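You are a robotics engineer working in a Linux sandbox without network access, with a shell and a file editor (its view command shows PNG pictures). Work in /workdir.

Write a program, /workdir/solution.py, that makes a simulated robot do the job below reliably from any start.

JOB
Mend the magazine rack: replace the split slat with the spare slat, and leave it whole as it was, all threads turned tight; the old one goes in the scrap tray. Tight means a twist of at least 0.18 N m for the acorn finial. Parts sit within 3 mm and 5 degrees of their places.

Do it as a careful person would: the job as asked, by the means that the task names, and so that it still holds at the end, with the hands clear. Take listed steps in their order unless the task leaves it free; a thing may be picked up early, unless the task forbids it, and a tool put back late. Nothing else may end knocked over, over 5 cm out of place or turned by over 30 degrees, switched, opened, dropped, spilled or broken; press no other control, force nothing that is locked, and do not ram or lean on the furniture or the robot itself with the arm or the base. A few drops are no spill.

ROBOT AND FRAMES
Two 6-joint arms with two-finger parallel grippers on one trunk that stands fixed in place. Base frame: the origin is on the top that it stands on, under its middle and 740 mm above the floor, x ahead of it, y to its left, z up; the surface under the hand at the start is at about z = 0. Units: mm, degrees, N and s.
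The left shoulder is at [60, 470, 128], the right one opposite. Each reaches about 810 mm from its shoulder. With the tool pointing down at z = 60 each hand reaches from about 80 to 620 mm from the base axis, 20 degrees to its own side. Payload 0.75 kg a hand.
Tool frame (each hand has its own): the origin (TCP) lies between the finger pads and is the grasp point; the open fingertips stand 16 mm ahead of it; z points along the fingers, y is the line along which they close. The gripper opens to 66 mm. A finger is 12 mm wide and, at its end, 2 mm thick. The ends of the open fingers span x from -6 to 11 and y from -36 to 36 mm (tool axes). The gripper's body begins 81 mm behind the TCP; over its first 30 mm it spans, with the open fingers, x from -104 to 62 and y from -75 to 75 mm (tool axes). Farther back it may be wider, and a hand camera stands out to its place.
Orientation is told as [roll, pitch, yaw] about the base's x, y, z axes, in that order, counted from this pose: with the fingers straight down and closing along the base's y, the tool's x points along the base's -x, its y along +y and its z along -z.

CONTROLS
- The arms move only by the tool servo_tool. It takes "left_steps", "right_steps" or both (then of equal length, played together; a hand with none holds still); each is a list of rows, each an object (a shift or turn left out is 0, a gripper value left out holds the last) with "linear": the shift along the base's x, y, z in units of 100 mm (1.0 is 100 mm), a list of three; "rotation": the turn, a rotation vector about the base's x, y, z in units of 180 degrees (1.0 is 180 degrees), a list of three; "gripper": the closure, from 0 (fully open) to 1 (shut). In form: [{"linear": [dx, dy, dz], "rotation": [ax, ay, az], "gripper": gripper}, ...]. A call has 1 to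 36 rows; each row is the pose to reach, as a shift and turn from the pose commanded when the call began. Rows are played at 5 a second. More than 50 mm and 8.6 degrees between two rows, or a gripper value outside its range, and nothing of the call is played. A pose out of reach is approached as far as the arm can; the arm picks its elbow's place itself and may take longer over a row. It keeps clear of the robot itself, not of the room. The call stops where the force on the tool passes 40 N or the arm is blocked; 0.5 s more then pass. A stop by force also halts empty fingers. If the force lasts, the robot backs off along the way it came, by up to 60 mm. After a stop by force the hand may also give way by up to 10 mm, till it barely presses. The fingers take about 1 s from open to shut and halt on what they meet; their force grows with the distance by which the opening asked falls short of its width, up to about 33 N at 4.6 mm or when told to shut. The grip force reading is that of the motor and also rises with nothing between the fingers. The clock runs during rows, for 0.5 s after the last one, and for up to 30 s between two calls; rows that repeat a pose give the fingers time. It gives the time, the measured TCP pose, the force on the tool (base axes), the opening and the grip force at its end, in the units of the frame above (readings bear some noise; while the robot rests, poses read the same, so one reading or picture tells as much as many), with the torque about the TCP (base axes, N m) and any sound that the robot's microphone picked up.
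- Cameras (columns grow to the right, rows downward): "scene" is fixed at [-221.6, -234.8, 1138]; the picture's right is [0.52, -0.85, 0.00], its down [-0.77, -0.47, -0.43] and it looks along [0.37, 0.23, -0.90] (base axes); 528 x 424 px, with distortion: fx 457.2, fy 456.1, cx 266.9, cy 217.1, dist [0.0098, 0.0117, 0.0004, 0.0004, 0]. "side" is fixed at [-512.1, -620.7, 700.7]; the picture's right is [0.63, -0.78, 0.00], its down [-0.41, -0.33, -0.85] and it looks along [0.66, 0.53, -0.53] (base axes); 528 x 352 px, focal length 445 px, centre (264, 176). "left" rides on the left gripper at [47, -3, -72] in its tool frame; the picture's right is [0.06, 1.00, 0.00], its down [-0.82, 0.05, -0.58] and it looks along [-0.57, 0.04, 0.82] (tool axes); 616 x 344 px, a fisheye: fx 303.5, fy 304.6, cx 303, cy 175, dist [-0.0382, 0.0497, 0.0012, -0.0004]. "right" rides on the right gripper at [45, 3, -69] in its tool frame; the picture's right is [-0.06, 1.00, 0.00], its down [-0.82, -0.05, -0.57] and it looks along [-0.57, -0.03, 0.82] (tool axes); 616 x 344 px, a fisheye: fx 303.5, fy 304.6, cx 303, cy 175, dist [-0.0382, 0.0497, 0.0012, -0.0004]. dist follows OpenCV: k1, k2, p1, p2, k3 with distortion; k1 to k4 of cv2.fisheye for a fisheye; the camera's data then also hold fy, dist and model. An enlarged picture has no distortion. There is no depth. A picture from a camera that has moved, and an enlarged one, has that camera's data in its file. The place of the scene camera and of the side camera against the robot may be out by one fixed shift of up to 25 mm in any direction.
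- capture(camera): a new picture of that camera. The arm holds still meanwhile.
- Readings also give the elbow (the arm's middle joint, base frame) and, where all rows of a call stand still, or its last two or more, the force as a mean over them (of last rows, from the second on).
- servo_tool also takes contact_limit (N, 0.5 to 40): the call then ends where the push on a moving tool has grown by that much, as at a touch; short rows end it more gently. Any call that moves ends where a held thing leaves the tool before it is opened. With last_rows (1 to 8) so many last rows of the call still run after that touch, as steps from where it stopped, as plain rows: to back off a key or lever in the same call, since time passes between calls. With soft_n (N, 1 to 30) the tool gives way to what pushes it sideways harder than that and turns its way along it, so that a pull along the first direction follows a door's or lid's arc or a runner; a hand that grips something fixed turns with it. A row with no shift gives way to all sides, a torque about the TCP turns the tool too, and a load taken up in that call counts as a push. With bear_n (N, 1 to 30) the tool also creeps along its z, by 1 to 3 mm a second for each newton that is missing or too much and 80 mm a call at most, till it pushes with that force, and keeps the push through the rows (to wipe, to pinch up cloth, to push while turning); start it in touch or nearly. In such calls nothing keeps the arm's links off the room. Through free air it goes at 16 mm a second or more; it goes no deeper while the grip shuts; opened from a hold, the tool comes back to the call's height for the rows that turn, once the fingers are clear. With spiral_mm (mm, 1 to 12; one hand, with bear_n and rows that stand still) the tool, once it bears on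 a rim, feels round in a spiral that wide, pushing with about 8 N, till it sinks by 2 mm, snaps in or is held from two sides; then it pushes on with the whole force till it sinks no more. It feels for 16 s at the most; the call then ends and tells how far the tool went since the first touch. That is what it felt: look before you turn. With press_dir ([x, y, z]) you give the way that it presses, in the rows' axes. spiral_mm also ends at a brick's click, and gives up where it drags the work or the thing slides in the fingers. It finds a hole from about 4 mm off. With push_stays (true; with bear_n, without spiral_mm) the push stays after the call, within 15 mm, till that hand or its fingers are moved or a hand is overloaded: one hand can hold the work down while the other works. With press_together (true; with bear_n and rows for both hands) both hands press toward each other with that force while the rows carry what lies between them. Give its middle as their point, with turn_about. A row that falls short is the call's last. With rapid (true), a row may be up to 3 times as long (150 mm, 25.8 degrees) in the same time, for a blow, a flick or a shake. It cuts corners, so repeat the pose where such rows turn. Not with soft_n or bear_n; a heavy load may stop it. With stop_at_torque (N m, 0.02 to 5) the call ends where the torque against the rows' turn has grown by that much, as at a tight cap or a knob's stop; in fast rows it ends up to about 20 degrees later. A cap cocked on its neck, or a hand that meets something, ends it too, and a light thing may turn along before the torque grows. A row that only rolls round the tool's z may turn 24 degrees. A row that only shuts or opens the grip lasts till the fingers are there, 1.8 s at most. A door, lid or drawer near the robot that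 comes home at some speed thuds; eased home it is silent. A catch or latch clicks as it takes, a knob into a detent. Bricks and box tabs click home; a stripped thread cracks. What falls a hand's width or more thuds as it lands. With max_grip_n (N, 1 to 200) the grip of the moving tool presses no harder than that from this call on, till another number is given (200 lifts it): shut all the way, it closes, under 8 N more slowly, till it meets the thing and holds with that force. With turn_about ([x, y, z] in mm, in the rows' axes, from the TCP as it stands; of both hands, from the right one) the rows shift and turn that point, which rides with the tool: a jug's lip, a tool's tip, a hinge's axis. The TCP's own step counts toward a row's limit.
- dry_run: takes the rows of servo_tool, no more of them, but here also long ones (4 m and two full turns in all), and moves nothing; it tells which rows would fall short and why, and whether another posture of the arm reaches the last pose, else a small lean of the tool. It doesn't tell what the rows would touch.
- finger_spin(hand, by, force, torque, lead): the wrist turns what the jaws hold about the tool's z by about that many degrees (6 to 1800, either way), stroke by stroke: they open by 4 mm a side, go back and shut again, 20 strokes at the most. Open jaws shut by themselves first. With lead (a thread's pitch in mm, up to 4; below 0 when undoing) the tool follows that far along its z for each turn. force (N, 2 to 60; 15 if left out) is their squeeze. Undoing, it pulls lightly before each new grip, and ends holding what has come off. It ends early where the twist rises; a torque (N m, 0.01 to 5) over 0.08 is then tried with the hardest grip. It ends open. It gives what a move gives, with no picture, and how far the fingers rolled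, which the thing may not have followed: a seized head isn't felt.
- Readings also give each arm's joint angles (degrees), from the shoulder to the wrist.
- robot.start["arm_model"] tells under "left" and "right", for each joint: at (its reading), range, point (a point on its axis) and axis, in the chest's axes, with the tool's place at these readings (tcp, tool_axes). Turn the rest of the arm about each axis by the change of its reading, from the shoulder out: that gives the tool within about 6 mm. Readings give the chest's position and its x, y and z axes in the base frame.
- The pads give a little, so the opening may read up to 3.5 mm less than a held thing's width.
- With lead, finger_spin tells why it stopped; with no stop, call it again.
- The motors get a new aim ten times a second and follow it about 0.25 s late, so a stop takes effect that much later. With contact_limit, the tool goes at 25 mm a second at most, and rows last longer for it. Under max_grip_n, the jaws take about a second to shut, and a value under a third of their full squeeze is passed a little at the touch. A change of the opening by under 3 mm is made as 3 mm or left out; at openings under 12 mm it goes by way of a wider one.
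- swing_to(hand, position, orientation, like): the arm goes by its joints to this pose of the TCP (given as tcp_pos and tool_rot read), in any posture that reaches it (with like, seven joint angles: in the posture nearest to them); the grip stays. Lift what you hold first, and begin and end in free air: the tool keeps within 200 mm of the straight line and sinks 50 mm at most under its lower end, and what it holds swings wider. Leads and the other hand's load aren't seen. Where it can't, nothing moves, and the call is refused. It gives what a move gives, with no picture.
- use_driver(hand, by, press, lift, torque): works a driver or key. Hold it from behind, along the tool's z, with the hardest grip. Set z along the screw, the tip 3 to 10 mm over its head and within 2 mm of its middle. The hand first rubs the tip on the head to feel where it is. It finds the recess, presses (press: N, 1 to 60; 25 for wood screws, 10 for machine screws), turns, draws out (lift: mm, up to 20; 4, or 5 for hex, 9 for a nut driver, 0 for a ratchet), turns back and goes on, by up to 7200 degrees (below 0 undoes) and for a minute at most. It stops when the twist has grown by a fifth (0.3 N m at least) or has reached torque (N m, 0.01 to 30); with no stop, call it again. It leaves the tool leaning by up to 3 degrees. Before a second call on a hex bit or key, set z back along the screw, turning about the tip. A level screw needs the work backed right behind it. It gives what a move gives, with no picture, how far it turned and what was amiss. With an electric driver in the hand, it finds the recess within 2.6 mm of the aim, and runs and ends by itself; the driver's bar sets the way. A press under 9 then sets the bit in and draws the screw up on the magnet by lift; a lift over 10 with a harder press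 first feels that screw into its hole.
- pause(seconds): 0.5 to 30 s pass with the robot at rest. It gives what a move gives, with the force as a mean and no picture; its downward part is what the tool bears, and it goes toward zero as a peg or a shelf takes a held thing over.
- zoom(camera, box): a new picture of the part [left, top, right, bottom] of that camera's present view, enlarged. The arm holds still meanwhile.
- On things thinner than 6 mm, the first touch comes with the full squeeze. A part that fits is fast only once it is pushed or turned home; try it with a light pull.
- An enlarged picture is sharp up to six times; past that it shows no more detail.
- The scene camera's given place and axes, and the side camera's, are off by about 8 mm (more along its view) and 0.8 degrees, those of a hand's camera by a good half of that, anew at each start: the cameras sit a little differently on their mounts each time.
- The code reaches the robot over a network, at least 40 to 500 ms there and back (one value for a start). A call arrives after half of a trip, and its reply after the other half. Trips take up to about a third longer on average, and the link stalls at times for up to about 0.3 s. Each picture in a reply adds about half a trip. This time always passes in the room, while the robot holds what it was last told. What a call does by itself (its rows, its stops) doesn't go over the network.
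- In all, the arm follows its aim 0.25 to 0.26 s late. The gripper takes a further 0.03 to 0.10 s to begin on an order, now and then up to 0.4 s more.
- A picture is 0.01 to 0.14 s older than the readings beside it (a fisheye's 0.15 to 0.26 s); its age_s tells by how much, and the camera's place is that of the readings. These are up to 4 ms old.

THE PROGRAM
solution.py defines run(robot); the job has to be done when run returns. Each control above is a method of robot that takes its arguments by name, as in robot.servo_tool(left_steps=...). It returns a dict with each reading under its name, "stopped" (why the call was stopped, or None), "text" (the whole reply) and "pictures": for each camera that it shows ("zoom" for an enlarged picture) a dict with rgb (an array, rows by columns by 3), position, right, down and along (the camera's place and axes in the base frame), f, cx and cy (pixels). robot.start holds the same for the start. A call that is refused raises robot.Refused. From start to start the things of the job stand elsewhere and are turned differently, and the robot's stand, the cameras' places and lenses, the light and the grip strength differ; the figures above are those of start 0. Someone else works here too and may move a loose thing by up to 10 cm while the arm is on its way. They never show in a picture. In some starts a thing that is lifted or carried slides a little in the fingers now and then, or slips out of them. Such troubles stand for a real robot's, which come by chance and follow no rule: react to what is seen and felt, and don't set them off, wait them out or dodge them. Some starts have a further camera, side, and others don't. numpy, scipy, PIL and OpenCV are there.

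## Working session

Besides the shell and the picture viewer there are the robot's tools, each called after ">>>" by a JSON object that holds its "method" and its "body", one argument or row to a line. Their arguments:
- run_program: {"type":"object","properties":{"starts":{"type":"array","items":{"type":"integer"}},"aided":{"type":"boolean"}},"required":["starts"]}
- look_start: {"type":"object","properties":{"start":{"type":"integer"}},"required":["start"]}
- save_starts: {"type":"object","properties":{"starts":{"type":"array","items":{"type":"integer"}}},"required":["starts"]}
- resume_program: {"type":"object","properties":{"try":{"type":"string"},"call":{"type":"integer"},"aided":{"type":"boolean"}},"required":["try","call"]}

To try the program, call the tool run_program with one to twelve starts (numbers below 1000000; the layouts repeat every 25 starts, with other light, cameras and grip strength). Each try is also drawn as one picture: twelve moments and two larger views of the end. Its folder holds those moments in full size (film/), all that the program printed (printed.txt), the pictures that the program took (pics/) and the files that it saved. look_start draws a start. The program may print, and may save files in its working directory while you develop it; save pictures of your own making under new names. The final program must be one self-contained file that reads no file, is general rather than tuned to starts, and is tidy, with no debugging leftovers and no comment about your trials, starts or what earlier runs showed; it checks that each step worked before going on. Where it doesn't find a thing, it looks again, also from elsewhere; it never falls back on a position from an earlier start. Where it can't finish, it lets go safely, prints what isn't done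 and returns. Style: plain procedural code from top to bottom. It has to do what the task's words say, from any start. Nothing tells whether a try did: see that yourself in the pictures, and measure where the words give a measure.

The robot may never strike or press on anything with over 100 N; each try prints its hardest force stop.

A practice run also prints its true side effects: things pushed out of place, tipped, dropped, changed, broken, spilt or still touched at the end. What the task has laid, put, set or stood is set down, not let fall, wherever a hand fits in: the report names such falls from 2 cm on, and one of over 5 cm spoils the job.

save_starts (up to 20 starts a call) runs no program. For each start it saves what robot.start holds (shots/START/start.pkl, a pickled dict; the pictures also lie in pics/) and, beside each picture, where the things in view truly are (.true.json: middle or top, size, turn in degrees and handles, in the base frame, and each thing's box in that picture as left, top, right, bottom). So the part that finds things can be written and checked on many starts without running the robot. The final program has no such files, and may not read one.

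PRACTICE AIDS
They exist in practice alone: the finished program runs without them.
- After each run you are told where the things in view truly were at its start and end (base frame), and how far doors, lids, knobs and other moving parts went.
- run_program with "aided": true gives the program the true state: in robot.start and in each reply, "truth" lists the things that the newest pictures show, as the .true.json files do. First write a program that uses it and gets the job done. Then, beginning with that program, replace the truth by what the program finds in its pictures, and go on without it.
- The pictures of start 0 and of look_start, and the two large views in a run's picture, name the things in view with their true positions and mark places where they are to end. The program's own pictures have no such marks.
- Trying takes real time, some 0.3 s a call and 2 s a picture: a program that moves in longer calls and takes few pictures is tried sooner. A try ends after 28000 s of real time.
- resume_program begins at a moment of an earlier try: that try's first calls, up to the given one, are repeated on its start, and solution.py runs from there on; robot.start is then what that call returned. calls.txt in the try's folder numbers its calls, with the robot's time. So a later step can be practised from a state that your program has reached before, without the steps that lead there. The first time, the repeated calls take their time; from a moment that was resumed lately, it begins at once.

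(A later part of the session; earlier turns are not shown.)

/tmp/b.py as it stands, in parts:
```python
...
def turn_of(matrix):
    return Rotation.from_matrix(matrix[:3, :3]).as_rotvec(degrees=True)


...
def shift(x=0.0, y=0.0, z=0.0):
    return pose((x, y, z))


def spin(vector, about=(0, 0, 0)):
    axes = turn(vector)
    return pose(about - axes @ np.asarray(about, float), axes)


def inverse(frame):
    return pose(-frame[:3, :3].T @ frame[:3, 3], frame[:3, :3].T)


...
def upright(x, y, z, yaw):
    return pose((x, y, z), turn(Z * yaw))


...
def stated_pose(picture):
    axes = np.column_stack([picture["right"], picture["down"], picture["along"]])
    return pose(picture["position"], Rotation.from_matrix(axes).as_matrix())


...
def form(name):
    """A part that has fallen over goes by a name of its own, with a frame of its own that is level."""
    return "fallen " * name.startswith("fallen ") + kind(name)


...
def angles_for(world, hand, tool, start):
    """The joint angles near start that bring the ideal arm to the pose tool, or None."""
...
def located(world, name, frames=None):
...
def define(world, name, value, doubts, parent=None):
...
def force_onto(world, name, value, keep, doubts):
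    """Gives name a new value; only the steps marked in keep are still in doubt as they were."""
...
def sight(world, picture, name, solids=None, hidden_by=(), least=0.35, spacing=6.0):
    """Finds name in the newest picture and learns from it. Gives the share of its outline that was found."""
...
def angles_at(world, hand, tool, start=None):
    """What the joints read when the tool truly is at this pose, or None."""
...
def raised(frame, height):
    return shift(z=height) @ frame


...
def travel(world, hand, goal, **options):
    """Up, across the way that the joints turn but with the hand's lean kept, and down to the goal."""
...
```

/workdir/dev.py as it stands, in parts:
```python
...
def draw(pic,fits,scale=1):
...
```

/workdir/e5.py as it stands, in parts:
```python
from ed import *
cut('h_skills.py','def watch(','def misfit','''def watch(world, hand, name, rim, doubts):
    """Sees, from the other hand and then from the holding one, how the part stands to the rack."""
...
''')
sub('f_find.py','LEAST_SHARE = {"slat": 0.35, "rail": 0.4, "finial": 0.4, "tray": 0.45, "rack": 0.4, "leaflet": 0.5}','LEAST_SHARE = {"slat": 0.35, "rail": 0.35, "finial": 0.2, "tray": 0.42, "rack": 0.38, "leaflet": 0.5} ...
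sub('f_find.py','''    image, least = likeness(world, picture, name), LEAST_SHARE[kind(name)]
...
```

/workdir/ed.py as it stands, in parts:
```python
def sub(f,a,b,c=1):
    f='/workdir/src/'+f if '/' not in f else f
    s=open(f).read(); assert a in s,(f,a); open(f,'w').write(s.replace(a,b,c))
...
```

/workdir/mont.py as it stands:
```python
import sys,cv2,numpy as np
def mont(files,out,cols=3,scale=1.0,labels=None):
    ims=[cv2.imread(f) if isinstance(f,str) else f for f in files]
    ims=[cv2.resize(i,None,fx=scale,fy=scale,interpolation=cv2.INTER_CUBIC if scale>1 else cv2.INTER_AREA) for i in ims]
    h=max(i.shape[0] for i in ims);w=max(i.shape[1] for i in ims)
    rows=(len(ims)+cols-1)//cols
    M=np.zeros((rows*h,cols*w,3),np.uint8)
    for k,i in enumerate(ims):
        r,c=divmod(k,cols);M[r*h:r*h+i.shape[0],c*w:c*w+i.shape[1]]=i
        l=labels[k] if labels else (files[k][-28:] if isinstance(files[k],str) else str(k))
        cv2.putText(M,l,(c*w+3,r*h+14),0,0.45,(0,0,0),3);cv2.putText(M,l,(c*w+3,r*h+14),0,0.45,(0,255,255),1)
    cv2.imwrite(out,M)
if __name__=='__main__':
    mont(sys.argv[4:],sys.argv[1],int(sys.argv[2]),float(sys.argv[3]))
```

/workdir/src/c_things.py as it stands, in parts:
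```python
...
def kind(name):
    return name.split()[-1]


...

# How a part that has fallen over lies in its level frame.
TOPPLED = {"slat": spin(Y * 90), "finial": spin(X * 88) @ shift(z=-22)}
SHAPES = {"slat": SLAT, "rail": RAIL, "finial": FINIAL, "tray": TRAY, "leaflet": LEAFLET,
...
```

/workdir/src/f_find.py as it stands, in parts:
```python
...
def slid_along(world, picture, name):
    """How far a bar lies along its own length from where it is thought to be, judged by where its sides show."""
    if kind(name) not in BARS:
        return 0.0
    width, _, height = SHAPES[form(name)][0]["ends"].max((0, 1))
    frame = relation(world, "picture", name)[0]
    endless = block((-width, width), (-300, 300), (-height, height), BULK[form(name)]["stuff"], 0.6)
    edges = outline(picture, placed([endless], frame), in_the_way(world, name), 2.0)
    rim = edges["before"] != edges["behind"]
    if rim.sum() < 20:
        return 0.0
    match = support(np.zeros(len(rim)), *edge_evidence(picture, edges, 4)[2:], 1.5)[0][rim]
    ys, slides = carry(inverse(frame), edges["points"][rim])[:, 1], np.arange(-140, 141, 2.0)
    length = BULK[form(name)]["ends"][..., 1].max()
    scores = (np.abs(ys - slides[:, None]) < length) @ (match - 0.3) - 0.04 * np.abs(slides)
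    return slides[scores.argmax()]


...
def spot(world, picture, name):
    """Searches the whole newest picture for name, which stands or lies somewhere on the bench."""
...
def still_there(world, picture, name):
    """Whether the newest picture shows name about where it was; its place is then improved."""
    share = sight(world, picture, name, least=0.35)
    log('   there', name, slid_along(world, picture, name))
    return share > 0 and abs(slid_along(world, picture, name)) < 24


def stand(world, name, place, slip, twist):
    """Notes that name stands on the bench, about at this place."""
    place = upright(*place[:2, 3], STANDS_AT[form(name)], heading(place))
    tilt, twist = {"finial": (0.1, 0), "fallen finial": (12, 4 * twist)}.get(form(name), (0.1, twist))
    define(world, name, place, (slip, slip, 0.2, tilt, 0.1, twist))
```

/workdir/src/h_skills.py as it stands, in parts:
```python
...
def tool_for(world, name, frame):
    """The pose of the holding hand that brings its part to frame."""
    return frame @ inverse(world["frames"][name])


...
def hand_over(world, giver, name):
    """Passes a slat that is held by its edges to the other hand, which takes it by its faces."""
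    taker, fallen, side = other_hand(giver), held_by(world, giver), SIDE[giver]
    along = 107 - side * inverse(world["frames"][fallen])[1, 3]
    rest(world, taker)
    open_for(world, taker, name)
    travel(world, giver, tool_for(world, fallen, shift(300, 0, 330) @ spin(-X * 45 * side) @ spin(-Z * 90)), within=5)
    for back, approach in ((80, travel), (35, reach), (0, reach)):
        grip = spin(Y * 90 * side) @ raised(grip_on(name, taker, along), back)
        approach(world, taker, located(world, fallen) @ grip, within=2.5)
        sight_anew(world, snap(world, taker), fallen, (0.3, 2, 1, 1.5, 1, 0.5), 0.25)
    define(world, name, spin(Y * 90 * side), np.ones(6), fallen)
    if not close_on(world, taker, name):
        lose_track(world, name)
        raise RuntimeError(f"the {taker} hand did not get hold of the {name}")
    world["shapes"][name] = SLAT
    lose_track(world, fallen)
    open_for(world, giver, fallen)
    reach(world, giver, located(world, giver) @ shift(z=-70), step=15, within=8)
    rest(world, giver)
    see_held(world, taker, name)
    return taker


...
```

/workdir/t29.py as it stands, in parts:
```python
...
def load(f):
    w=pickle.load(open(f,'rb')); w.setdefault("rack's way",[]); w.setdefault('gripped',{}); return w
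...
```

```bash
cd /workdir && cat ed.py && python3 - <<'E'
from ed import *
sub('h_skills.py','''    travel(world, giver, tool_for(world, fallen, shift(300, 0, 330) @ spin(-X * 45 * side) @ spin(-Z * 90)), within=5)
''','''    offered = upright(260, 0, 320, -30 * side) @ spin(-X * 45 * side) @ spin(Z * 90 * side)
    travel(world, giver, tool_for(world, fallen, offered), within=5)
''')
sub('h_skills.py',"grip = spin(Y * 90 * side) @ raised(","grip = spin(-Y * 90) @ raised(")
sub('h_skills.py',"define(world, name, spin(Y * 90 * side), np.ones(6), fallen)","define(world, name, spin(-Y * 90), np.ones(6), fallen)")
sub('f_find.py','''    length = BULK[form(name)]["ends"][..., 1].max()
''','''    length = (SHAPES[form(name)][0] if form(name) == "fallen slat" else BULK[form(name)])["ends"][..., 1].max()
''')
E
cat runs/033_start23/log.txt | cut -c1-200 | grep -v '^mv' | tail -120; ls runs/033_start23 | head -80; tail -1 runs/033_start23/truth.jsonl
```

```text
def sub(f,a,b,c=1):
    f='/workdir/src/'+f if '/' not in f else f
    s=open(f).read(); assert a in s,(f,a); open(f,'w').write(s.replace(a,b,c))
def cut(f,a,b,new):
    f='/workdir/src/'+f if '/' not in f else f
    s=open(f).read(); i=s.index(a); j=s.index(b,i) if b else len(s); open(f,'w').write(s[:i]+new+s[j:])
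   place fallen number 4 slat [393.12 215.25] 0.40923974673742436 share 0.4111890165492713 -22.0 0.6818870377790066
  see 174 left camera f303 fallen number 4 slat share 0.33 n 65 step [ 0.05 14.29 -0.76  0.04  0.01 -0.06] sur 1.7 sd [0.15 0.98 0.38 0.14 0.18 0.1 ] 
   place fallen number 4 slat [393.15 215.5 ] 0.35605660279022716 share 0.33448031288600866 -14.0 0.6859404665042913
  see 175 left camera f303 number 4 slat share 0.23 n 32 step [9.41 1.56 0.01 0.   0.   0.02] sur 0.8 sd [0.13 4.01 0.56 0.17 0.18 0.15] REJECTED
   place number 4 slat [400. 428.] 180.0 share 0.0 -140.0 0.5149733987969481
  see 176 left camera f303 fallen number 4 slat share 0.34 n 49 step [-7.29 -3.79 -0.71 -0.01  0.02  0.34] sur 1.4 sd [0.12 6.88 0.43 0.16 0.18 0.13] 
   place fallen number 4 slat [392.72 284.3 ] 0.33869857755594257 share 0.3427723514049081 0.0 0.6568336966781453
  see 177 left camera f303 number 4 slat share 0.21 n 29 step [  9.4  -10.03   0.     0.01  -0.01  -0.08] sur 1.1 sd [0.33 1.92 0.61 0.17 0.18 0.17] REJECTED
   place number 4 slat [400.  66.] 180.0 share 0.0 134.0 0.43292124381360525
  see 178 left camera f303 fallen number 4 slat share 0.26 n 39 step [-6.75 -0.27 -0.47  0.    0.01  0.4 ] sur 1.0 sd [0.24 1.42 0.52 0.17 0.18 0.18] 
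   place fallen number 4 slat [393.18 213.76] 0.40645189312483154 share 0.26270664268747207 14.0 0.5459881583987252
  see 179 left camera f303 fallen number 4 slat share 0.27 n 47 step [-0.04  1.44 -0.58 -0.    0.01 -0.04] sur 1.0 sd [0.2  0.76 0.49 0.17 0.18 0.14] 
   place fallen number 4 slat [393.12 215.24] 0.36786848744162093 share 0.27320390421431445 0.0 0.6134151728579365
  see 180 left camera f303 number 4 slat share 0.19 n 17 step [ 2.4   8.79 -0.03 -0.    0.01  4.36] sur 1.9 sd [0.71 3.25 0.66 0.17 0.18 0.34] REJECTED
   place number 4 slat [386.47 130.05] -4.0 share 0.0 -22.0 0.5216508427813936
  see 181 left camera f303 fallen number 4 slat share 0.15 n 18 step [ 3.58 -1.55 -0.02 -0.   -0.    2.12] sur 0.9 sd [0.44 2.97 0.64 0.17 0.18 0.25] REJECTED
   place fallen number 4 slat [385.35 114.09] -4.0 share 0.0 -38.0 0.5006164661494853
  see 182 left camera f303 rack share 0.63 n 101 step [ 0.18 -0.24 -0.23  0.02 -0.04  0.06] sur 0.7 sd [0.36 0.51 0.61 0.11 0.11 0.1 ] 
  see 183 left camera f303 leaflet share 0.00 n 0 step [0. 0. 0. 0. 0. 0.] sur 0.0 sd [1.28 0.94 1.32 0.15 0.16 0.29] REJECTED
  see 184 left camera f303 number 4 slat share 0.39 n 48 step [-1.04  5.49  0.01 -0.   -0.01 -1.91] sur 0.9 sd [0.39 1.77 0.58 0.16 0.16 0.31] 
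   place number 4 slat [393.21 234.59] -179.89515171800878 share 0.39251138030387983 0.0 0.956621627137065
  see 185 left camera f303 fallen number 4 slat share 0.49 n 60 step [ 1.22 -3.04 -0.04 -0.    0.   -1.84] sur 0.8 sd [0.36 1.02 0.57 0.16 0.16 0.25] 
   place fallen number 4 slat [393.29 237.05] 0.16888146441019586 share 0.4943366117841288 0.0 0.9637782255297199
GRIP fallen number 4 slat 17.644786834716797 left [393.29 237.05   6.  ] 0.16888146441019586 [ 0. 95. 14.] [0. 0. 0.]
  see 186 left camera f303 fallen number 4 slat share 0.49 n 41 step [-0.48 -0.66 -0.2  -0.    0.01  0.08] sur 0.4 sd [0.2  2.25 0.59 0.17 0.18 0.18] 
   there fallen number 4 slat 22.0
  see 187 left camera f303 fallen number 4 slat share 0.46 n 45 step [ 0.13  0.41 -0.12 -0.04  0.    0.05] sur 0.4 sd [0.19 0.78 0.51 0.15 0.18 0.12] 
   there fallen number 4 slat 22.0
  see 188 left camera f303 fallen number 4 slat share 0.42 n 55 step [-0.11  0.46  0.17  0.    0.    0.09] sur 0.4 sd [0.18 0.22 0.38 0.14 0.18 0.11] 
   there fallen number 4 slat -20.0
  see 189 left camera f303 fallen number 4 slat share 0.51 n 57 step [-0.33  0.7  -1.38  1.46 -0.33 -0.28] sur 1.8 sd [0.18 0.2  0.91 0.46 0.93 0.09] 
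HELD True [-0.07 -0.2   1.01 -0.   -1.17 -0.2 ]
Traceback (most recent call last):
  File "/workdir/src/i_job.py", line 156, in persist
    step(world, *details)
    ~~~~^^^^^^^^^^^^^^^^^
  File "/workdir/src/i_job.py", line 78, in refit
    hand = hand_over(world, hand, name)
  File "/workdir/src/h_skills.py", line 286, in hand_over
    travel(world, giver, tool_for(world, fallen, shift(300, 0, 330) @ spin(-X * 45 * side) @ spin(-Z * 90)), within=5)
    ~~~~~~^^^^^^^^^^^^^^^^^^^^^^^^^^^^^^^^^^^^^^^^^^^^^^^^^^^^^^^^^^^^^^^^^^^^^^^^^^^^^^^^^^^^^^^^^^^^^^^^^^^^^^^^^^^^
  File "/workdir/src/e_motion.py", line 202, in travel
    reach(world, hand, *stops, goal, **options)
    ~~~~~^^^^^^^^^^^^^^^^^^^^^^^^^^^^^^^^^^^^^^
  File "/workdir/src/e_motion.py", line 171, in reach
    raise RuntimeError(f"the {hand} arm could not move on: {stopped}")
RuntimeError: the left arm could not move on: out of reach

  see 190 right camera f303 rack share 0.50 n 224 step [ 0.29  0.   -0.23 -0.03 -0.02 -0.05] sur 0.5 sd [0.29 0.39 0.31 0.07 0.09 0.07] 
  see 191 left camera f303 fallen number 4 slat share 0.51 n 57 step [-0.16  0.03 -0.96  0.54 -0.3  -0.05] sur 0.8 sd [0.17 0.21 1.   0.51 0.93 0.08] 
HELD True [ 0.02 -0.18  1.01  0.03 -1.62 -0.22]
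  see 192 left camera f303 fallen number 4 slat share 0.49 n 45 step [ 0.32 -0.73 -0.16 -0.04  0.    0.09] sur 0.5 sd [0.19 0.9  0.55 0.15 0.18 0.13] 
   there fallen number 4 slat 18.0
GRIP fallen number 4 slat 17.5666446685791 left [392.24 239.21   5.96] 0.7340409017616956 [ 0. 95. 14.] [0. 0. 0.]
  see 193 left camera f303 fallen number 4 slat share 0.49 n 40 step [-0.2  -0.55 -0.19 -0.    0.    0.02] sur 0.3 sd [0.21 2.25 0.57 0.16 0.18 0.18] 
   there fallen number 4 slat 22.0
  see 194 left camera f303 fallen number 4 slat share 0.49 n 48 step [ 0.23  0.58 -0.12 -0.06  0.   -0.  ] sur 0.5 sd [0.18 0.82 0.49 0.15 0.18 0.11] 
   there fallen number 4 slat 20.0
  see 195 left camera f303 fallen number 4 slat share 0.39 n 49 step [-0.27 -0.16  0.14 -0.02  0.    0.08] sur 0.4 sd [0.17 0.29 0.38 0.14 0.18 0.1 ] 
   there fallen number 4 slat -18.0
  see 196 left camera f303 fallen number 4 slat share 0.50 n 53 step [-0.22  1.44 -0.84  1.46 -0.01 -0.18] sur 1.4 sd [0.17 0.31 0.78 0.4  0.95 0.09] 
HELD True [-0.58 -0.13  1.52 -0.03 -1.17 -0.12]
Traceback (most recent call last):
  File "/workdir/src/i_job.py", line 156, in persist
    step(world, *details)
    ~~~~^^^^^^^^^^^^^^^^^
  File "/workdir/src/i_job.py", line 78, in refit
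    hand = hand_over(world, hand, name)
  File "/workdir/src/h_skills.py", line 286, in hand_over
    travel(world, giver, tool_for(world, fallen, shift(300, 0, 330) @ spin(-X * 45 * side) @ spin(-Z * 90)), within=5)
    ~~~~~~^^^^^^^^^^^^^^^^^^^^^^^^^^^^^^^^^^^^^^^^^^^^^^^^^^^^^^^^^^^^^^^^^^^^^^^^^^^^^^^^^^^^^^^^^^^^^^^^^^^^^^^^^^^^
  File "/workdir/src/e_motion.py", line 202, in travel
    reach(world, hand, *stops, goal, **options)
    ~~~~~^^^^^^^^^^^^^^^^^^^^^^^^^^^^^^^^^^^^^^
  File "/workdir/src/e_motion.py", line 171, in reach
    raise RuntimeError(f"the {hand} arm could not move on: {stopped}")
RuntimeError: the left arm could not move on: out of reach

  see 197 right camera f303 rack share 0.50 n 217 step [-0.21  0.01 -0.16 -0.03  0.02  0.01] sur 0.4 sd [0.29 0.39 0.31 0.07 0.09 0.07] 
  see 198 left camera f303 fallen number 4 slat share 0.50 n 52 step [-0.11 -0.03 -0.91  0.57 -0.08 -0.04] sur 0.7 sd [0.17 0.33 0.88 0.46 0.96 0.08] 
HELD True [-0.42 -0.12  1.57 -0.02 -1.65 -0.14]
  see 199 left camera f303 fallen number 4 slat share 0.45 n 40 step [ 0.5  -0.89 -0.24 -0.02  0.    0.18] sur 0.6 sd [0.2  0.88 0.55 0.15 0.18 0.15] 
   there fallen number 4 slat 22.0
GRIP fallen number 4 slat 17.55132293701172 left [392.06 239.64   5.94] 0.6016991846513667 [ 0. 95. 14.] [0. 0. 0.]
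  see 200 left camera f303 fallen number 4 slat share 0.49 n 40 step [-0.43 -0.55 -0.16 -0.    0.   -0.01] sur 0.3 sd [0.2  2.19 0.57 0.16 0.18 0.18] 
   there fallen number 4 slat 20.0
  see 201 left camera f303 fallen number 4 slat share 0.51 n 50 step [ 0.11  0.04 -0.13 -0.03  0.   -0.01] sur 0.4 sd [0.18 0.76 0.49 0.15 0.18 0.11] 
   there fallen number 4 slat 22.0
  see 202 left camera f303 fallen number 4 slat share 0.39 n 48 step [ 0.36 -0.53 -0.01 -0.04  0.   -0.06] sur 0.5 sd [0.18 0.31 0.39 0.14 0.18 0.11] 
   there fallen number 4 slat -20.0
  see 203 left camera f303 fallen number 4 slat share 0.48 n 51 step [-0.08  1.85  0.89  0.4  -0.1  -0.1 ] sur 1.0 sd [0.17 0.33 0.45 0.22 0.96 0.08] 
HELD True [-1.17 -0.09  1.52 -0.01 -0.32 -0.07]
Traceback (most recent call last):
  File "/workdir/src/i_job.py", line 156, in persist
    step(world, *details)
    ~~~~^^^^^^^^^^^^^^^^^
  File "/workdir/src/i_job.py", line 78, in refit
    hand = hand_over(world, hand, name)
  File "/workdir/src/h_skills.py", line 286, in hand_over
    travel(world, giver, tool_for(world, fallen, shift(300, 0, 330) @ spin(-X * 45 * side) @ spin(-Z * 90)), within=5)
    ~~~~~~^^^^^^^^^^^^^^^^^^^^^^^^^^^^^^^^^^^^^^^^^^^^^^^^^^^^^^^^^^^^^^^^^^^^^^^^^^^^^^^^^^^^^^^^^^^^^^^^^^^^^^^^^^^^
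  File "/workdir/src/e_motion.py", line 202, in travel
    reach(world, hand, *stops, goal, **options)
    ~~~~~^^^^^^^^^^^^^^^^^^^^^^^^^^^^^^^^^^^^^^
  File "/workdir/src/e_motion.py", line 171, in reach
    raise RuntimeError(f"the {hand} arm could not move on: {stopped}")
RuntimeError: the left arm could not move on: out of reach

SAVED step11 clock 1474.7
   at call 809
=== STEP 12 leave the hands clear call 809 clock 1474.7
  see 204 left camera f303 fallen number 4 slat share 0.50 n 52 step [-0.02  0.24 -1.61  1.06 -0.09 -0.  ] sur 0.9 sd [0.16 0.32 0.89 0.46 0.97 0.08] 
HELD True [-1.09 -0.09  1.74  0.01 -1.2  -0.08]
  see 205 left camera f303 fallen number 4 slat share 0.46 n 58 step [ 0.12 -0.78 -0.25 -0.03 -0.02  0.09] sur 0.6 sd [0.16 0.85 0.55 0.15 0.18 0.12] 
   there fallen number 4 slat 22.0
SAVED step12 clock 1489.4
   at call 817
=== STEP 13 leave the hands clear call 817 clock 1489.4
SAVED step13 clock 1498.1
   at call 820
calls.txt
film
film.png
fit001.jpg
fit002.jpg
fit003.jpg
fit004.jpg
fit005.jpg
fit006.jpg
fit007.jpg
fit008.jpg
fit009.jpg
fit010.jpg
fit011.jpg
fit012.jpg
fit013.jpg
fit014.jpg
fit015.jpg
fit016.jpg
fit017.jpg
fit018.jpg
fit019.jpg
fit020.jpg
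fit021.jpg
fit022.jpg
fit023.jpg
fit024.jpg
fit025.jpg
fit026.jpg
fit027.jpg
fit028.jpg
fit029.jpg
fit030.jpg
fit031.jpg
fit032.jpg
fit033.jpg
fit034.jpg
fit035.jpg
fit036.jpg
fit037.jpg
fit038.jpg
fit039.jpg
fit040.jpg
fit041.jpg
fit042.jpg
fit043.jpg
fit044.jpg
fit045.jpg
fit046.jpg
fit047.jpg
fit048.jpg
fit049.jpg
fit050.jpg
fit051.jpg
fit052.jpg
fit053.jpg
fit054.jpg
fit055.jpg
fit056.jpg
fit057.jpg
fit058.jpg
fit059.jpg
fit060.jpg
fit061.jpg
fit062.jpg
fit063.jpg
fit064.jpg
fit065.jpg
fit066.jpg
fit067.jpg
fit068.jpg
fit069.jpg
fit070.jpg
fit071.jpg
fit072.jpg
fit073.jpg
fit074.jpg
fit075.jpg
fit076.jpg
fit077.jpg
[820, 205, [["ash slat", [205.0, -11.0, 56.0], -90.0, 0], ["ash slat", [205.0, -11.0, 81.0], -90.0, 0], ["spare slat", [205.0, -10.0, 106.0], -90.0, 0], ["ash slat", [210.0, 312.0, 6.0], 180.0, 90], ["ash slat", [399.0, 238.0, 6.0], -90.0, 90], ["ash slat", [355.0, 429.0, 6.0], 2.0, 90], ["top rail", [471.0, 239.0, 8.0], -90.0, 0], ["acorn finial", [406.0, 409.0, 16.0], 136.0, 121], ["acorn finial", [296.0, -217.0, 19.0], 107.0, 0], ["split slat", [178.0, 221.0, 16.0], 180.0, 0], ["leaflet", [470.0, -448.0, 133.0], -91.0, 0], ["scrap tray", [180.0, 210.0, 18.0], -90.0, 0]]]
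```

```bash
cd /workdir && grep -n 'finial' runs/033_start23/log.txt | cut -c1-190 | head -150 | awk 'NR<=8 || /place/' | head -70; cat dev.py; ls runs/033_start23/pics | head -30
```

```text
48:  see 027 left camera f303 left finial share 0.45 n 12 step [ 2.8   6.16  0.01  0.   -0.   -0.  ] sur 0.6 sd [1.02 0.94 0.78 0.17 0.17 0.2 ] 
49:   place left finial [398.78 406.11] 2.605796673282071e-09 share 0.45219034517693907 0.0 0.5525326312830051
50:  see 028 left camera f303 fallen left finial share 0.37 n 18 step [ 3.48  7.77 -0.    2.35 -0.   -1.72] sur 0.8 sd [1.03 0.66 0.78 9.91 0.17 8.5 ] 
51:   place fallen left finial [399.45 407.71] -1.7225356657165238 share 0.3657097340925107 0.0 0.5763761412041882
52:  see 029 left camera f303 fallen left finial share 0.25 n 13 step [ 5.6   5.47  0.01  2.84 -0.    0.45] sur 0.7 sd [1.48 0.74 0.78 9.87 0.17 8.63] 
53:   place fallen left finial [398.11 407.47] 30.44368311557715 share 0.25172233505334124 0.0 0.37281961739063263
54:  see 030 left camera f303 fallen left finial share 0.24 n 11 step [ 5.91  2.65  0.    2.03 -0.    1.89] sur 0.6 sd [ 1.4   0.85  0.78 10.29  0.17  8.06] REJECTED
55:   place fallen left finial [396. 400.] 59.99999999999999 share 0.0 0.0 0.5528733585961163
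57:   place fallen left finial [396. 400.] 90.0 share 0.0 0.0 0.48092454951256514
59:   place fallen left finial [396. 400.] 119.99999999999999 share 0.0 0.0 0.3979157069697976
61:   place fallen left finial [396. 400.] 150.0 share 0.0 0.0 0.4937582017155364
63:   place fallen left finial [401.31 414.14] -177.93366715928966 share 0.25727061084385167 0.0 0.38805826505025226
65:   place fallen left finial [396. 400.] -149.99999999999997 share 0.0 0.0 0.4150985252344981
67:   place fallen left finial [396. 400.] -120.00000000000001 share 0.0 0.0 0.4578567799180746
69:   place fallen left finial [396. 400.] -90.00000000000001 share 0.0 0.0 0.619372337590903
71:   place fallen left finial [400.84 406.89] -59.47440151952065 share 0.2778692053397157 0.0 0.8130775094032288
73:   place fallen left finial [399.76 407.04] -26.910673380565324 share 0.4533469185286667 0.0 0.6625057458877563
79:   place right finial [ 291.87 -218.25] -3.589329383074586e-09 share 0.7647418299637243 0.0 0.9852036535739899
81:   place fallen right finial [ 291.95 -217.18] 1.9339029719384555 share 0.4714150224249736 0.0 0.9796986356377602
83:   place fallen right finial [ 292.37 -217.06] 25.046024085460886 share 0.3817356526507508 0.0 0.9482126235961914
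85:   place fallen right finial [ 290.67 -213.61] 61.93926320210264 share 0.25767703189875313 0.0 0.9087816476821899
87:   place fallen right finial [ 289.77 -213.86] 91.21351256624008 share 0.32574442790440433 0.0 0.893918015062809
89:   place fallen right finial [ 289.99 -215.15] 120.60026432666032 share 0.3186556669850826 0.0 0.9501880258321762
91:   place fallen right finial [ 291.31 -215.73] 153.46665009429765 share 0.30562284989137023 0.0 0.9856525436043739
93:   place fallen right finial [ 291.84 -215.88] -179.60315304605712 share 0.373469695000182 0.0 0.9615228027105331
95:   place fallen right finial [ 292.32 -215.77] -152.88529096683777 share 0.31079304892525766 0.0 0.9161714762449265
97:   place fallen right finial [ 293.45 -215.3 ] -120.51294641827045 share 0.3195442964553179 0.0 0.8740307651460171
99:   place fallen right finial [ 293.9  -213.94] -91.31604659300375 share 0.292809167470103 0.0 0.8978045247495174
101:   place fallen right finial [ 292.88 -213.66] -60.52697517909498 share 0.260681950602802 0.0 0.9542399421334267
103:   place fallen right finial [ 291.46 -216.47] -24.860291577622945 share 0.3600418044802133 0.0 0.9396458864212036
import json,cv2,numpy as np,glob
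from mont import mont
def load(f):
    f=f.replace('.png','')
    d=json.load(open(f+'.json'))
    p={k:(np.array(v,float) if isinstance(v,list) else v) for k,v in d.items()}
    p['rgb']=cv2.imread(f+'.png')[:,:,::-1].copy()
    return p
def src(*names):
    import glob
    g={}
    for f in sorted(glob.glob('/workdir/src/*.py')):
        if not names or f.split('/')[-1][0] in names: exec(compile(open(f).read(),f,'exec'),g)
    return g
def draw(pic,fits,scale=1):
    im=pic['rgb'][:,:,::-1].copy()
    im=cv2.resize(im,None,fx=scale,fy=scale,interpolation=cv2.INTER_CUBIC)
    for r in fits:
        if 'pixels' not in r: continue
        for p,m in zip(r['pixels'],r.get('match',np.ones(len(r['pixels'])))):
            q=((p+0.5)*scale-0.5)*16
            cv2.circle(im,(int(q[0]),int(q[1])),14,(0,255,0) if m>0.35 else (255,0,255),-1,cv2.LINE_AA,4)
    return im
np.set_printoptions(precision=2,suppress=True,linewidth=200)
563_right.json
563_right.png
570_left.json
570_left.png
573_left.json
573_left.png
578_left.json
578_left.png
582_left.json
582_left.png
585_left.json
585_left.png
588_left.json
588_left.png
592_right.json
592_right.png
596_right.json
596_right.png
598_right.json
598_right.png
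600_right.json
600_right.png
603_right.json
603_right.png
606_left.json
606_left.png
608_right.json
608_right.png
611_left.json
611_left.png
```

```bash
cd /workdir && ls runs | tail -60 | tr '\n' ' '
```

```text
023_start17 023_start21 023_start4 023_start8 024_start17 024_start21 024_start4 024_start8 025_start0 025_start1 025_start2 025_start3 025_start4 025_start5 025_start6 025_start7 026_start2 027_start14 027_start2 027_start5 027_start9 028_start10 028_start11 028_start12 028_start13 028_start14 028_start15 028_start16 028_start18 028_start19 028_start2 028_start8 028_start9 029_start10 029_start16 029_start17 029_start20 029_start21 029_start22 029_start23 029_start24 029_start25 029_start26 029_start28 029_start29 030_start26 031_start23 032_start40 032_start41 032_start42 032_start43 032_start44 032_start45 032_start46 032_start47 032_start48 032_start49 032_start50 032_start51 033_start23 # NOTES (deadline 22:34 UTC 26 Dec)
```

```bash
cd /workdir && for r in 029_start20 029_start21 029_start22; do grep -n 'finial share' runs/$r/log.txt | grep -v f303 | awk '{print $3,$4,$6,$7,$10}' | sort -k5 -n -r | head -4; echo; done
```

```text
301 right f1823 left 0.62
296 right f1629 left 0.59
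328 right f1925 left 0.55
077 right f1883 left 0.54

374 left f1893 right 0.57
379 left f2054 right 0.52
369 left f1671 right 0.52
077 right f1870 left 0.51

340 left f1689 right 0.59
300 right f1618 left 0.57
305 right f1835 left 0.53
350 left f2057 right 0.49
```

```bash
cd /workdir && python3 mont.py v/m.png 2 1 runs/029_start20/fit301.jpg runs/029_start21/fit374.jpg runs/029_start22/fit340.jpg runs/029_start22/fit305.jpg
```

```text
(no output)
```

View /workdir/v/m.png

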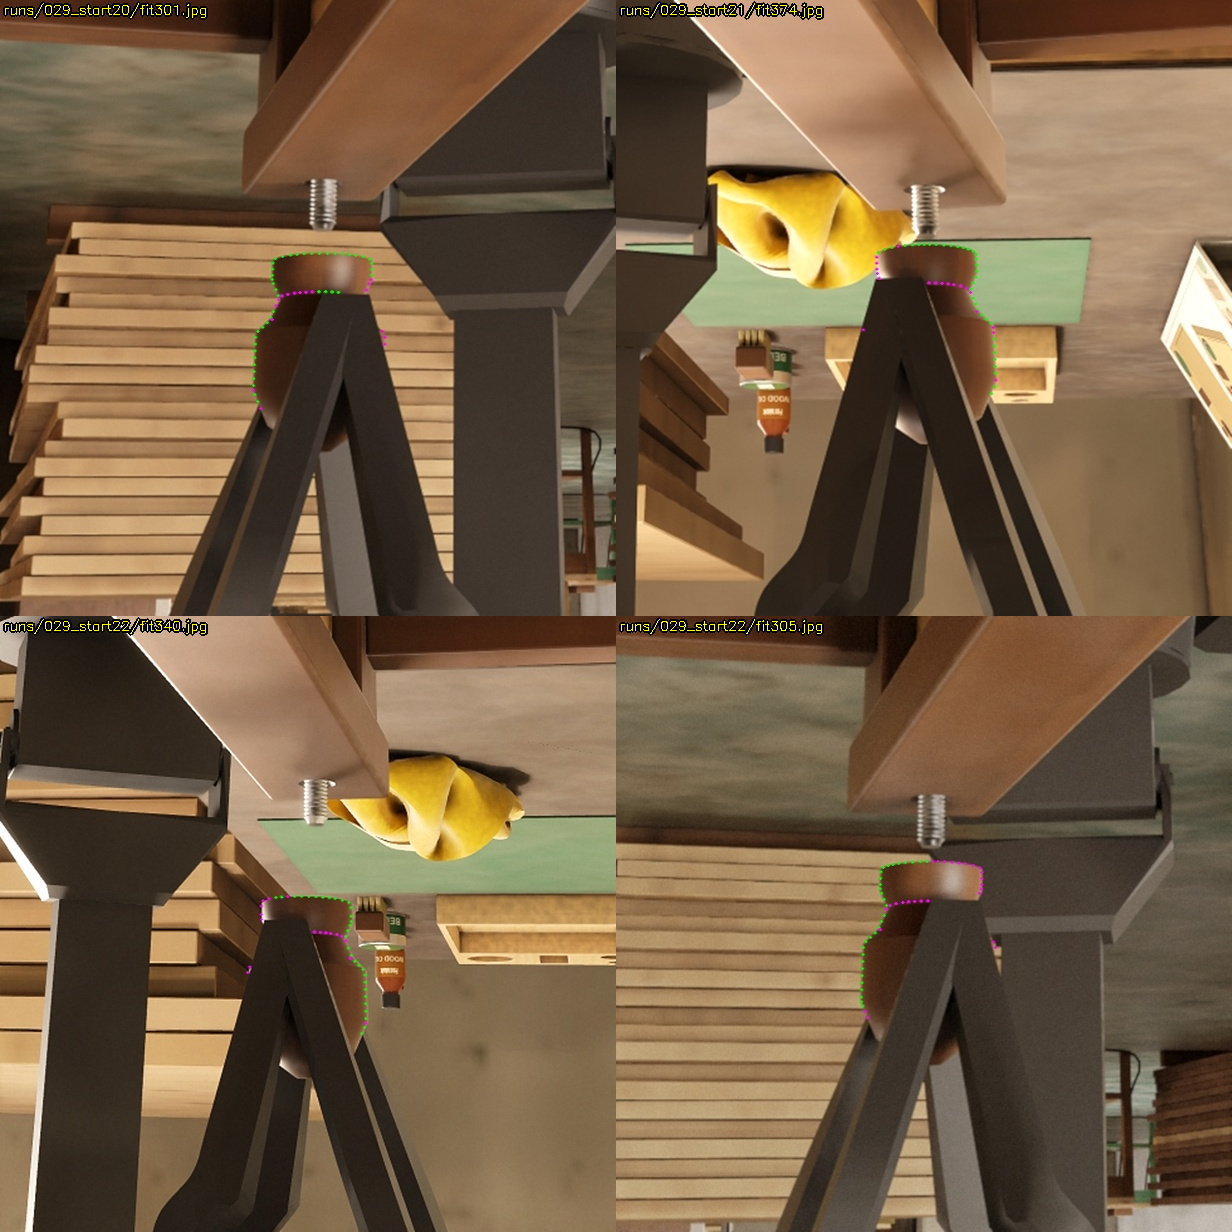

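```bash
cd /workdir && for r in runs/029_start*; do grep -B1 'there .* finial' $r/log.txt | grep 'see ' | awk '{print $9}'; done | sort -n | awk '{a[NR]=$1} END{print NR; for(i=0;i<=10;i++) printf "%s ", a[int(1+(NR-1)*i/10)]; print ""}'; for r in runs/029_start*; do grep -B1 'there .* finial' $r/log.txt | grep 'see ' | awk '{printf "%s ", $9}'; echo; done; ls runs/033_start23/*.pkl; sed -n 40,50p runs/033_start23/log.txt | cut -c1-200; grep -n 'capture\|zoom' runs/033_start23/calls.txt | sed -n '/^5[0-9][0-9]/p' | head -30 | cut -c1-150
```

```text
98
0.00 0.72 0.74 0.76 0.77 0.80 0.81 0.82 0.85 0.87 0.90 
0.77 0.81 0.87 0.83 0.74 0.77 0.78 0.79 
0.68 0.82 0.85 0.78 0.77 0.77 0.77 0.76 
0.80 0.86 0.86 0.82 0.80 0.82 0.87 0.75 
0.76 0.88 0.87 0.81 0.77 0.77 0.87 0.72 
0.57 0.78 0.81 0.81 0.79 0.73 0.00 0.80 0.76 0.72 
0.68 0.90 0.85 0.81 0.75 0.74 0.83 0.75 
0.78 0.83 0.83 0.81 0.73 0.82 0.86 0.77 
0.76 0.82 0.86 0.86 0.76 0.80 0.87 0.74 
0.82 0.81 0.83 0.85 0.75 0.89 0.87 0.77 
0.61 0.83 0.81 0.78 0.74 0.71 0.72 0.63 
0.82 0.86 0.87 0.84 0.75 0.87 0.87 0.73 
0.63 0.85 0.83 0.82 0.79 0.65 0.79 0.72 
runs/033_start23/found.pkl
runs/033_start23/step10.pkl
runs/033_start23/step11.pkl
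runs/033_start23/step12.pkl
runs/033_start23/step13.pkl
  see 022 left camera f303 leaflet share 0.67 n 5 step [-0.01 -0.03  0.02 -0.   -0.    0.  ] sur 0.0 sd [1.48 1.01 1.1  0.14 0.16 0.34] REJECTED
  see 023 left camera f303 number 4 slat share 0.31 n 16 step [-3.88  0.07  0.02  0.   -0.    0.6 ] sur 0.4 sd [1.04 1.92 0.69 0.15 0.17 0.76] 
   place number 4 slat [419.85 159.92] -179.4020347228417 share 0.3105304758298191 0.0 0.6167657975871594
  see 024 left camera f303 fallen number 4 slat share 0.55 n 28 step [ 6.96 -1.43 -0.01  0.   -0.    1.01] sur 0.7 sd [0.83 1.33 0.69 0.15 0.17 0.54] 
   place fallen number 4 slat [422.94 156.58] 1.0026002903731441 share 0.552891563489927 -2.0 0.6080200773715793
mv 968 l [310.6 336.4 340. ] err [-0.2  0.6  1.1] [-0.2 -0.1 -0.4] dq [-0.2 -0.1 -0.1  0.1  0.1 -0.5] F [-5.5, 3.5, -7.1] o 66.0  
  see 025 left camera f303 rack share 0.65 n 80 step [-0.34 -0.31 -0.01  0.02  0.01  0.03] sur 0.6 sd [0.44 0.58 0.75 0.12 0.13 0.12] 
  see 026 left camera f303 leaflet share 0.00 n 0 step [0. 0. 0. 0. 0. 0.] sur 0.0 sd [1.63 1.08 1.55 0.16 0.17 0.34] REJECTED
  see 027 left camera f303 left finial share 0.45 n 12 step [ 2.8   6.16  0.01  0.   -0.   -0.  ] sur 0.6 sd [1.02 0.94 0.78 0.17 0.17 0.2 ] 
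   place left finial [398.78 406.11] 2.605796673282071e-09 share 0.45219034517693907 0.0 0.5525326312830051
  see 028 left camera f303 fallen left finial share 0.37 n 18 step [ 3.48  7.77 -0.    2.35 -0.   -1.72] sur 0.8 sd [1.03 0.66 0.78 9.91 0.17 8.5 ] 
502:502 895.7 s capture
507:507 904.9 s capture
514:514 917.1 s capture
517:517 922.9 s capture
521:521 937.9 s capture
525:525 954.5 s capture
528:528 961.2 s capture
531:531 968.7 s capture
535:535 977.9 s capture
538:538 987.5 s capture
540:540 989.9 s capture
542:542 992.0 s capture
545:545 996.2 s capture
548:548 1002.2 s capture
550:550 1010.4 s capture
553:553 1013.6 s capture
554:554 1014.2 s zoom
555:555 1014.9 s capture
556:556 1015.5 s zoom
563:563 1024.1 s capture
564:564 1024.7 s zoom
565:565 1025.4 s capture
566:566 1025.8 s zoom
572:572 1032.3 s capture
573:573 1032.9 s zoom
574:574 1033.5 s capture
575:575 1034.1 s zoom
581:581 1040.5 s capture
582:582 1041.1 s zoom
583:583 1041.8 s capture
```

```bash
cd /workdir && python3 - <<'E'
from ed import *
sub('c_things.py','''# How a part that has fallen over lies in its level frame.
TOPPLED = {"slat": spin(Y * 90), "finial": spin(X * 88) @ shift(z=-22)}''','''# How a part that has fallen over lies in its level frame; a finial rocks either way from this on its round head.
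TOPPLED = {"slat": spin(Y * 90), "finial": spin(X * 104) @ shift(z=-22)}''')
sub('f_find.py','''    share = sight(world, picture, name, least=0.35)
''','''    share = sight(world, picture, name, least=0.55 if kind(name) == "finial" else 0.35)
''')
sub('f_find.py','"fallen finial": (12, 4 * twist)','"fallen finial": (15, 4 * twist)')
E
cat > t30.py <<'E'
import sys,pickle,numpy as np,cv2,devrun,dev,glob
G=devrun.G; globals().update({k:v for k,v in G.items() if k!='run'})
G['log']=print
def TR(world,picture,name,found,step,surprise,good):
    OUT.append((name,found,picture)); print('  ',name,'share %.2f n %d'%(found['share'],found['count']),step.round(1))
G['TRACE']=TR; OUT=[]
def at(w,f):
    p=dev.load(f); hand=f.split('_')[-1].split('.')[0]
    tool=stated_pose(p)@inverse(w['stated'][hand])
    w['angles'][hand]=angles_for(w,hand,tool,angles_at(w,hand,tool))
    force_onto(w,hand+' play',np.eye(4),np.zeros(6),PLAY)
    define(w,'picture',np.eye(4),(0.1,0.1,0.2,0.05,0.05,0.05),hand+' camera')
    w['reading'][hand+'_opening']=66
    return p
if __name__=='__main__':
  for f in sys.argv[1:]:
    w=pickle.load(open('runs/033_start23/found.pkl','rb'))
    p=at(w,'runs/033_start23/pics/'+f); print(f,located(w,'left')[:3,3])
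    OUT.clear()
    print(spot(w,p,'left finial'),[ (n,located(w,n)[:3,3],turn_of(located(w,n))) for n in w['shapes'] if 'left finial' in n])
    best=max((o for o in OUT if o[0].startswith('fallen')),key=lambda o:o[1]['share'])
    im=dev.draw(p,[best[1]],5); c=(best[1]['pixels'].mean(0)*5).astype(int)
    cv2.imwrite('v/f_'+f,im[max(c[1]-200,0):c[1]+200,max(c[0]-200,0):c[0]+200])
E
ls runs/033_start23/pics | grep png | tr '\n' ' '
```

```text
563_right.png 570_left.png 573_left.png 578_left.png 582_left.png 585_left.png 588_left.png 592_right.png 596_right.png 598_right.png 600_right.png 603_right.png 606_left.png 608_right.png 611_left.png 612_zoom.png 613_right.png 614_zoom.png 621_left.png 622_zoom.png 623_right.png 624_zoom.png 630_left.png 631_zoom.png 632_right.png 633_zoom.png 640_left.png 641_zoom.png 642_right.png 643_zoom.png 649_left.png 650_zoom.png 651_right.png 652_zoom.png 654_left.png 655_zoom.png 656_right.png 657_zoom.png 659_left.png 660_right.png 664_right.png 668_left.png 670_left.png 672_left.png 675_left.png 681_right.png 683_left.png 689_left.png 692_left.png 694_left.png 696_left.png 699_left.png 705_right.png 708_left.png 714_left.png 717_left.png 719_left.png 721_left.png 724_left.png 730_right.png 732_left.png 738_left.png 742_left.png 744_left.png 750_left.png 753_left.png 756_left.png 758_left.png 761_left.png 766_right.png 768_left.png 775_left.png 778_left.png 781_left.png 783_left.png 786_left.png 792_right.png 794_left.png 800_left.png 803_left.png 805_left.png 807_left.png 814_left.png 817_left.png 819_left.png 821_left.png 824_left.png 829_right.png 831_left.png 837_left.png 840_left.png 842_left.png 844_left.png 847_left.png 854_right.png 856_left.png 862_left.png 865_left.png 867_left.png 869_left.png 872_left.png 876_left.png 882_left.png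 
```

```bash
cd /workdir && python3 t30.py 582_left.png 585_left.png 588_left.png 2>&1 | grep -v place | cut -c1-170; python3 mont.py v/m.png 3 1 v/f_582_left.png v/f_585_left.png v/f_588_left.png
```

```text
582_left.png [270.08 335.74 341.94]
False []
Traceback (most recent call last):
  File "/workdir/t30.py", line 21, in <module>
    best=max((o for o in OUT if o[0].startswith('fallen')),key=lambda o:o[1]['share'])
ValueError: max() iterable argument is empty[ WARN:0@0.008] global loadsave.cpp:275 findDecoder imread_('v/f_582_left.png'): can't open/read file: check file path/integrity
[ WARN:0@0.009] global loadsave.cpp:275 findDecoder imread_('v/f_585_left.png'): can't open/read file: check file path/integrity
[ WARN:0@0.009] global loadsave.cpp:275 findDecoder imread_('v/f_588_left.png'): can't open/read file: check file path/integrity
Traceback (most recent call last):
  File "/workdir/mont.py", line 14, in <module>
    mont(sys.argv[4:],sys.argv[1],int(sys.argv[2]),float(sys.argv[3]))
    ~~~~^^^^^^^^^^^^^^^^^^^^^^^^^^^^^^^^^^^^^^^^^^^^^^^^^^^^^^^^^^^^^^
  File "/workdir/mont.py", line 4, in mont
    ims=[cv2.resize(i,None,fx=scale,fy=scale,interpolation=cv2.INTER_CUBIC if scale>1 else cv2.INTER_AREA) for i in ims]
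         ~~~~~~~~~~^^^^^^^^^^^^^^^^^^^^^^^^^^^^^^^^^^^^^^^^^^^^^^^^^^^^^^^^^^^^^^^^^^^^^^^^^^^^^^^^^^^^^^^
cv2.error: OpenCV(4.12.0) /io/opencv/modules/imgproc/src/resize.cpp:4208: error: (-215:Assertion failed) !ssize.empty() in function 'resize'
```

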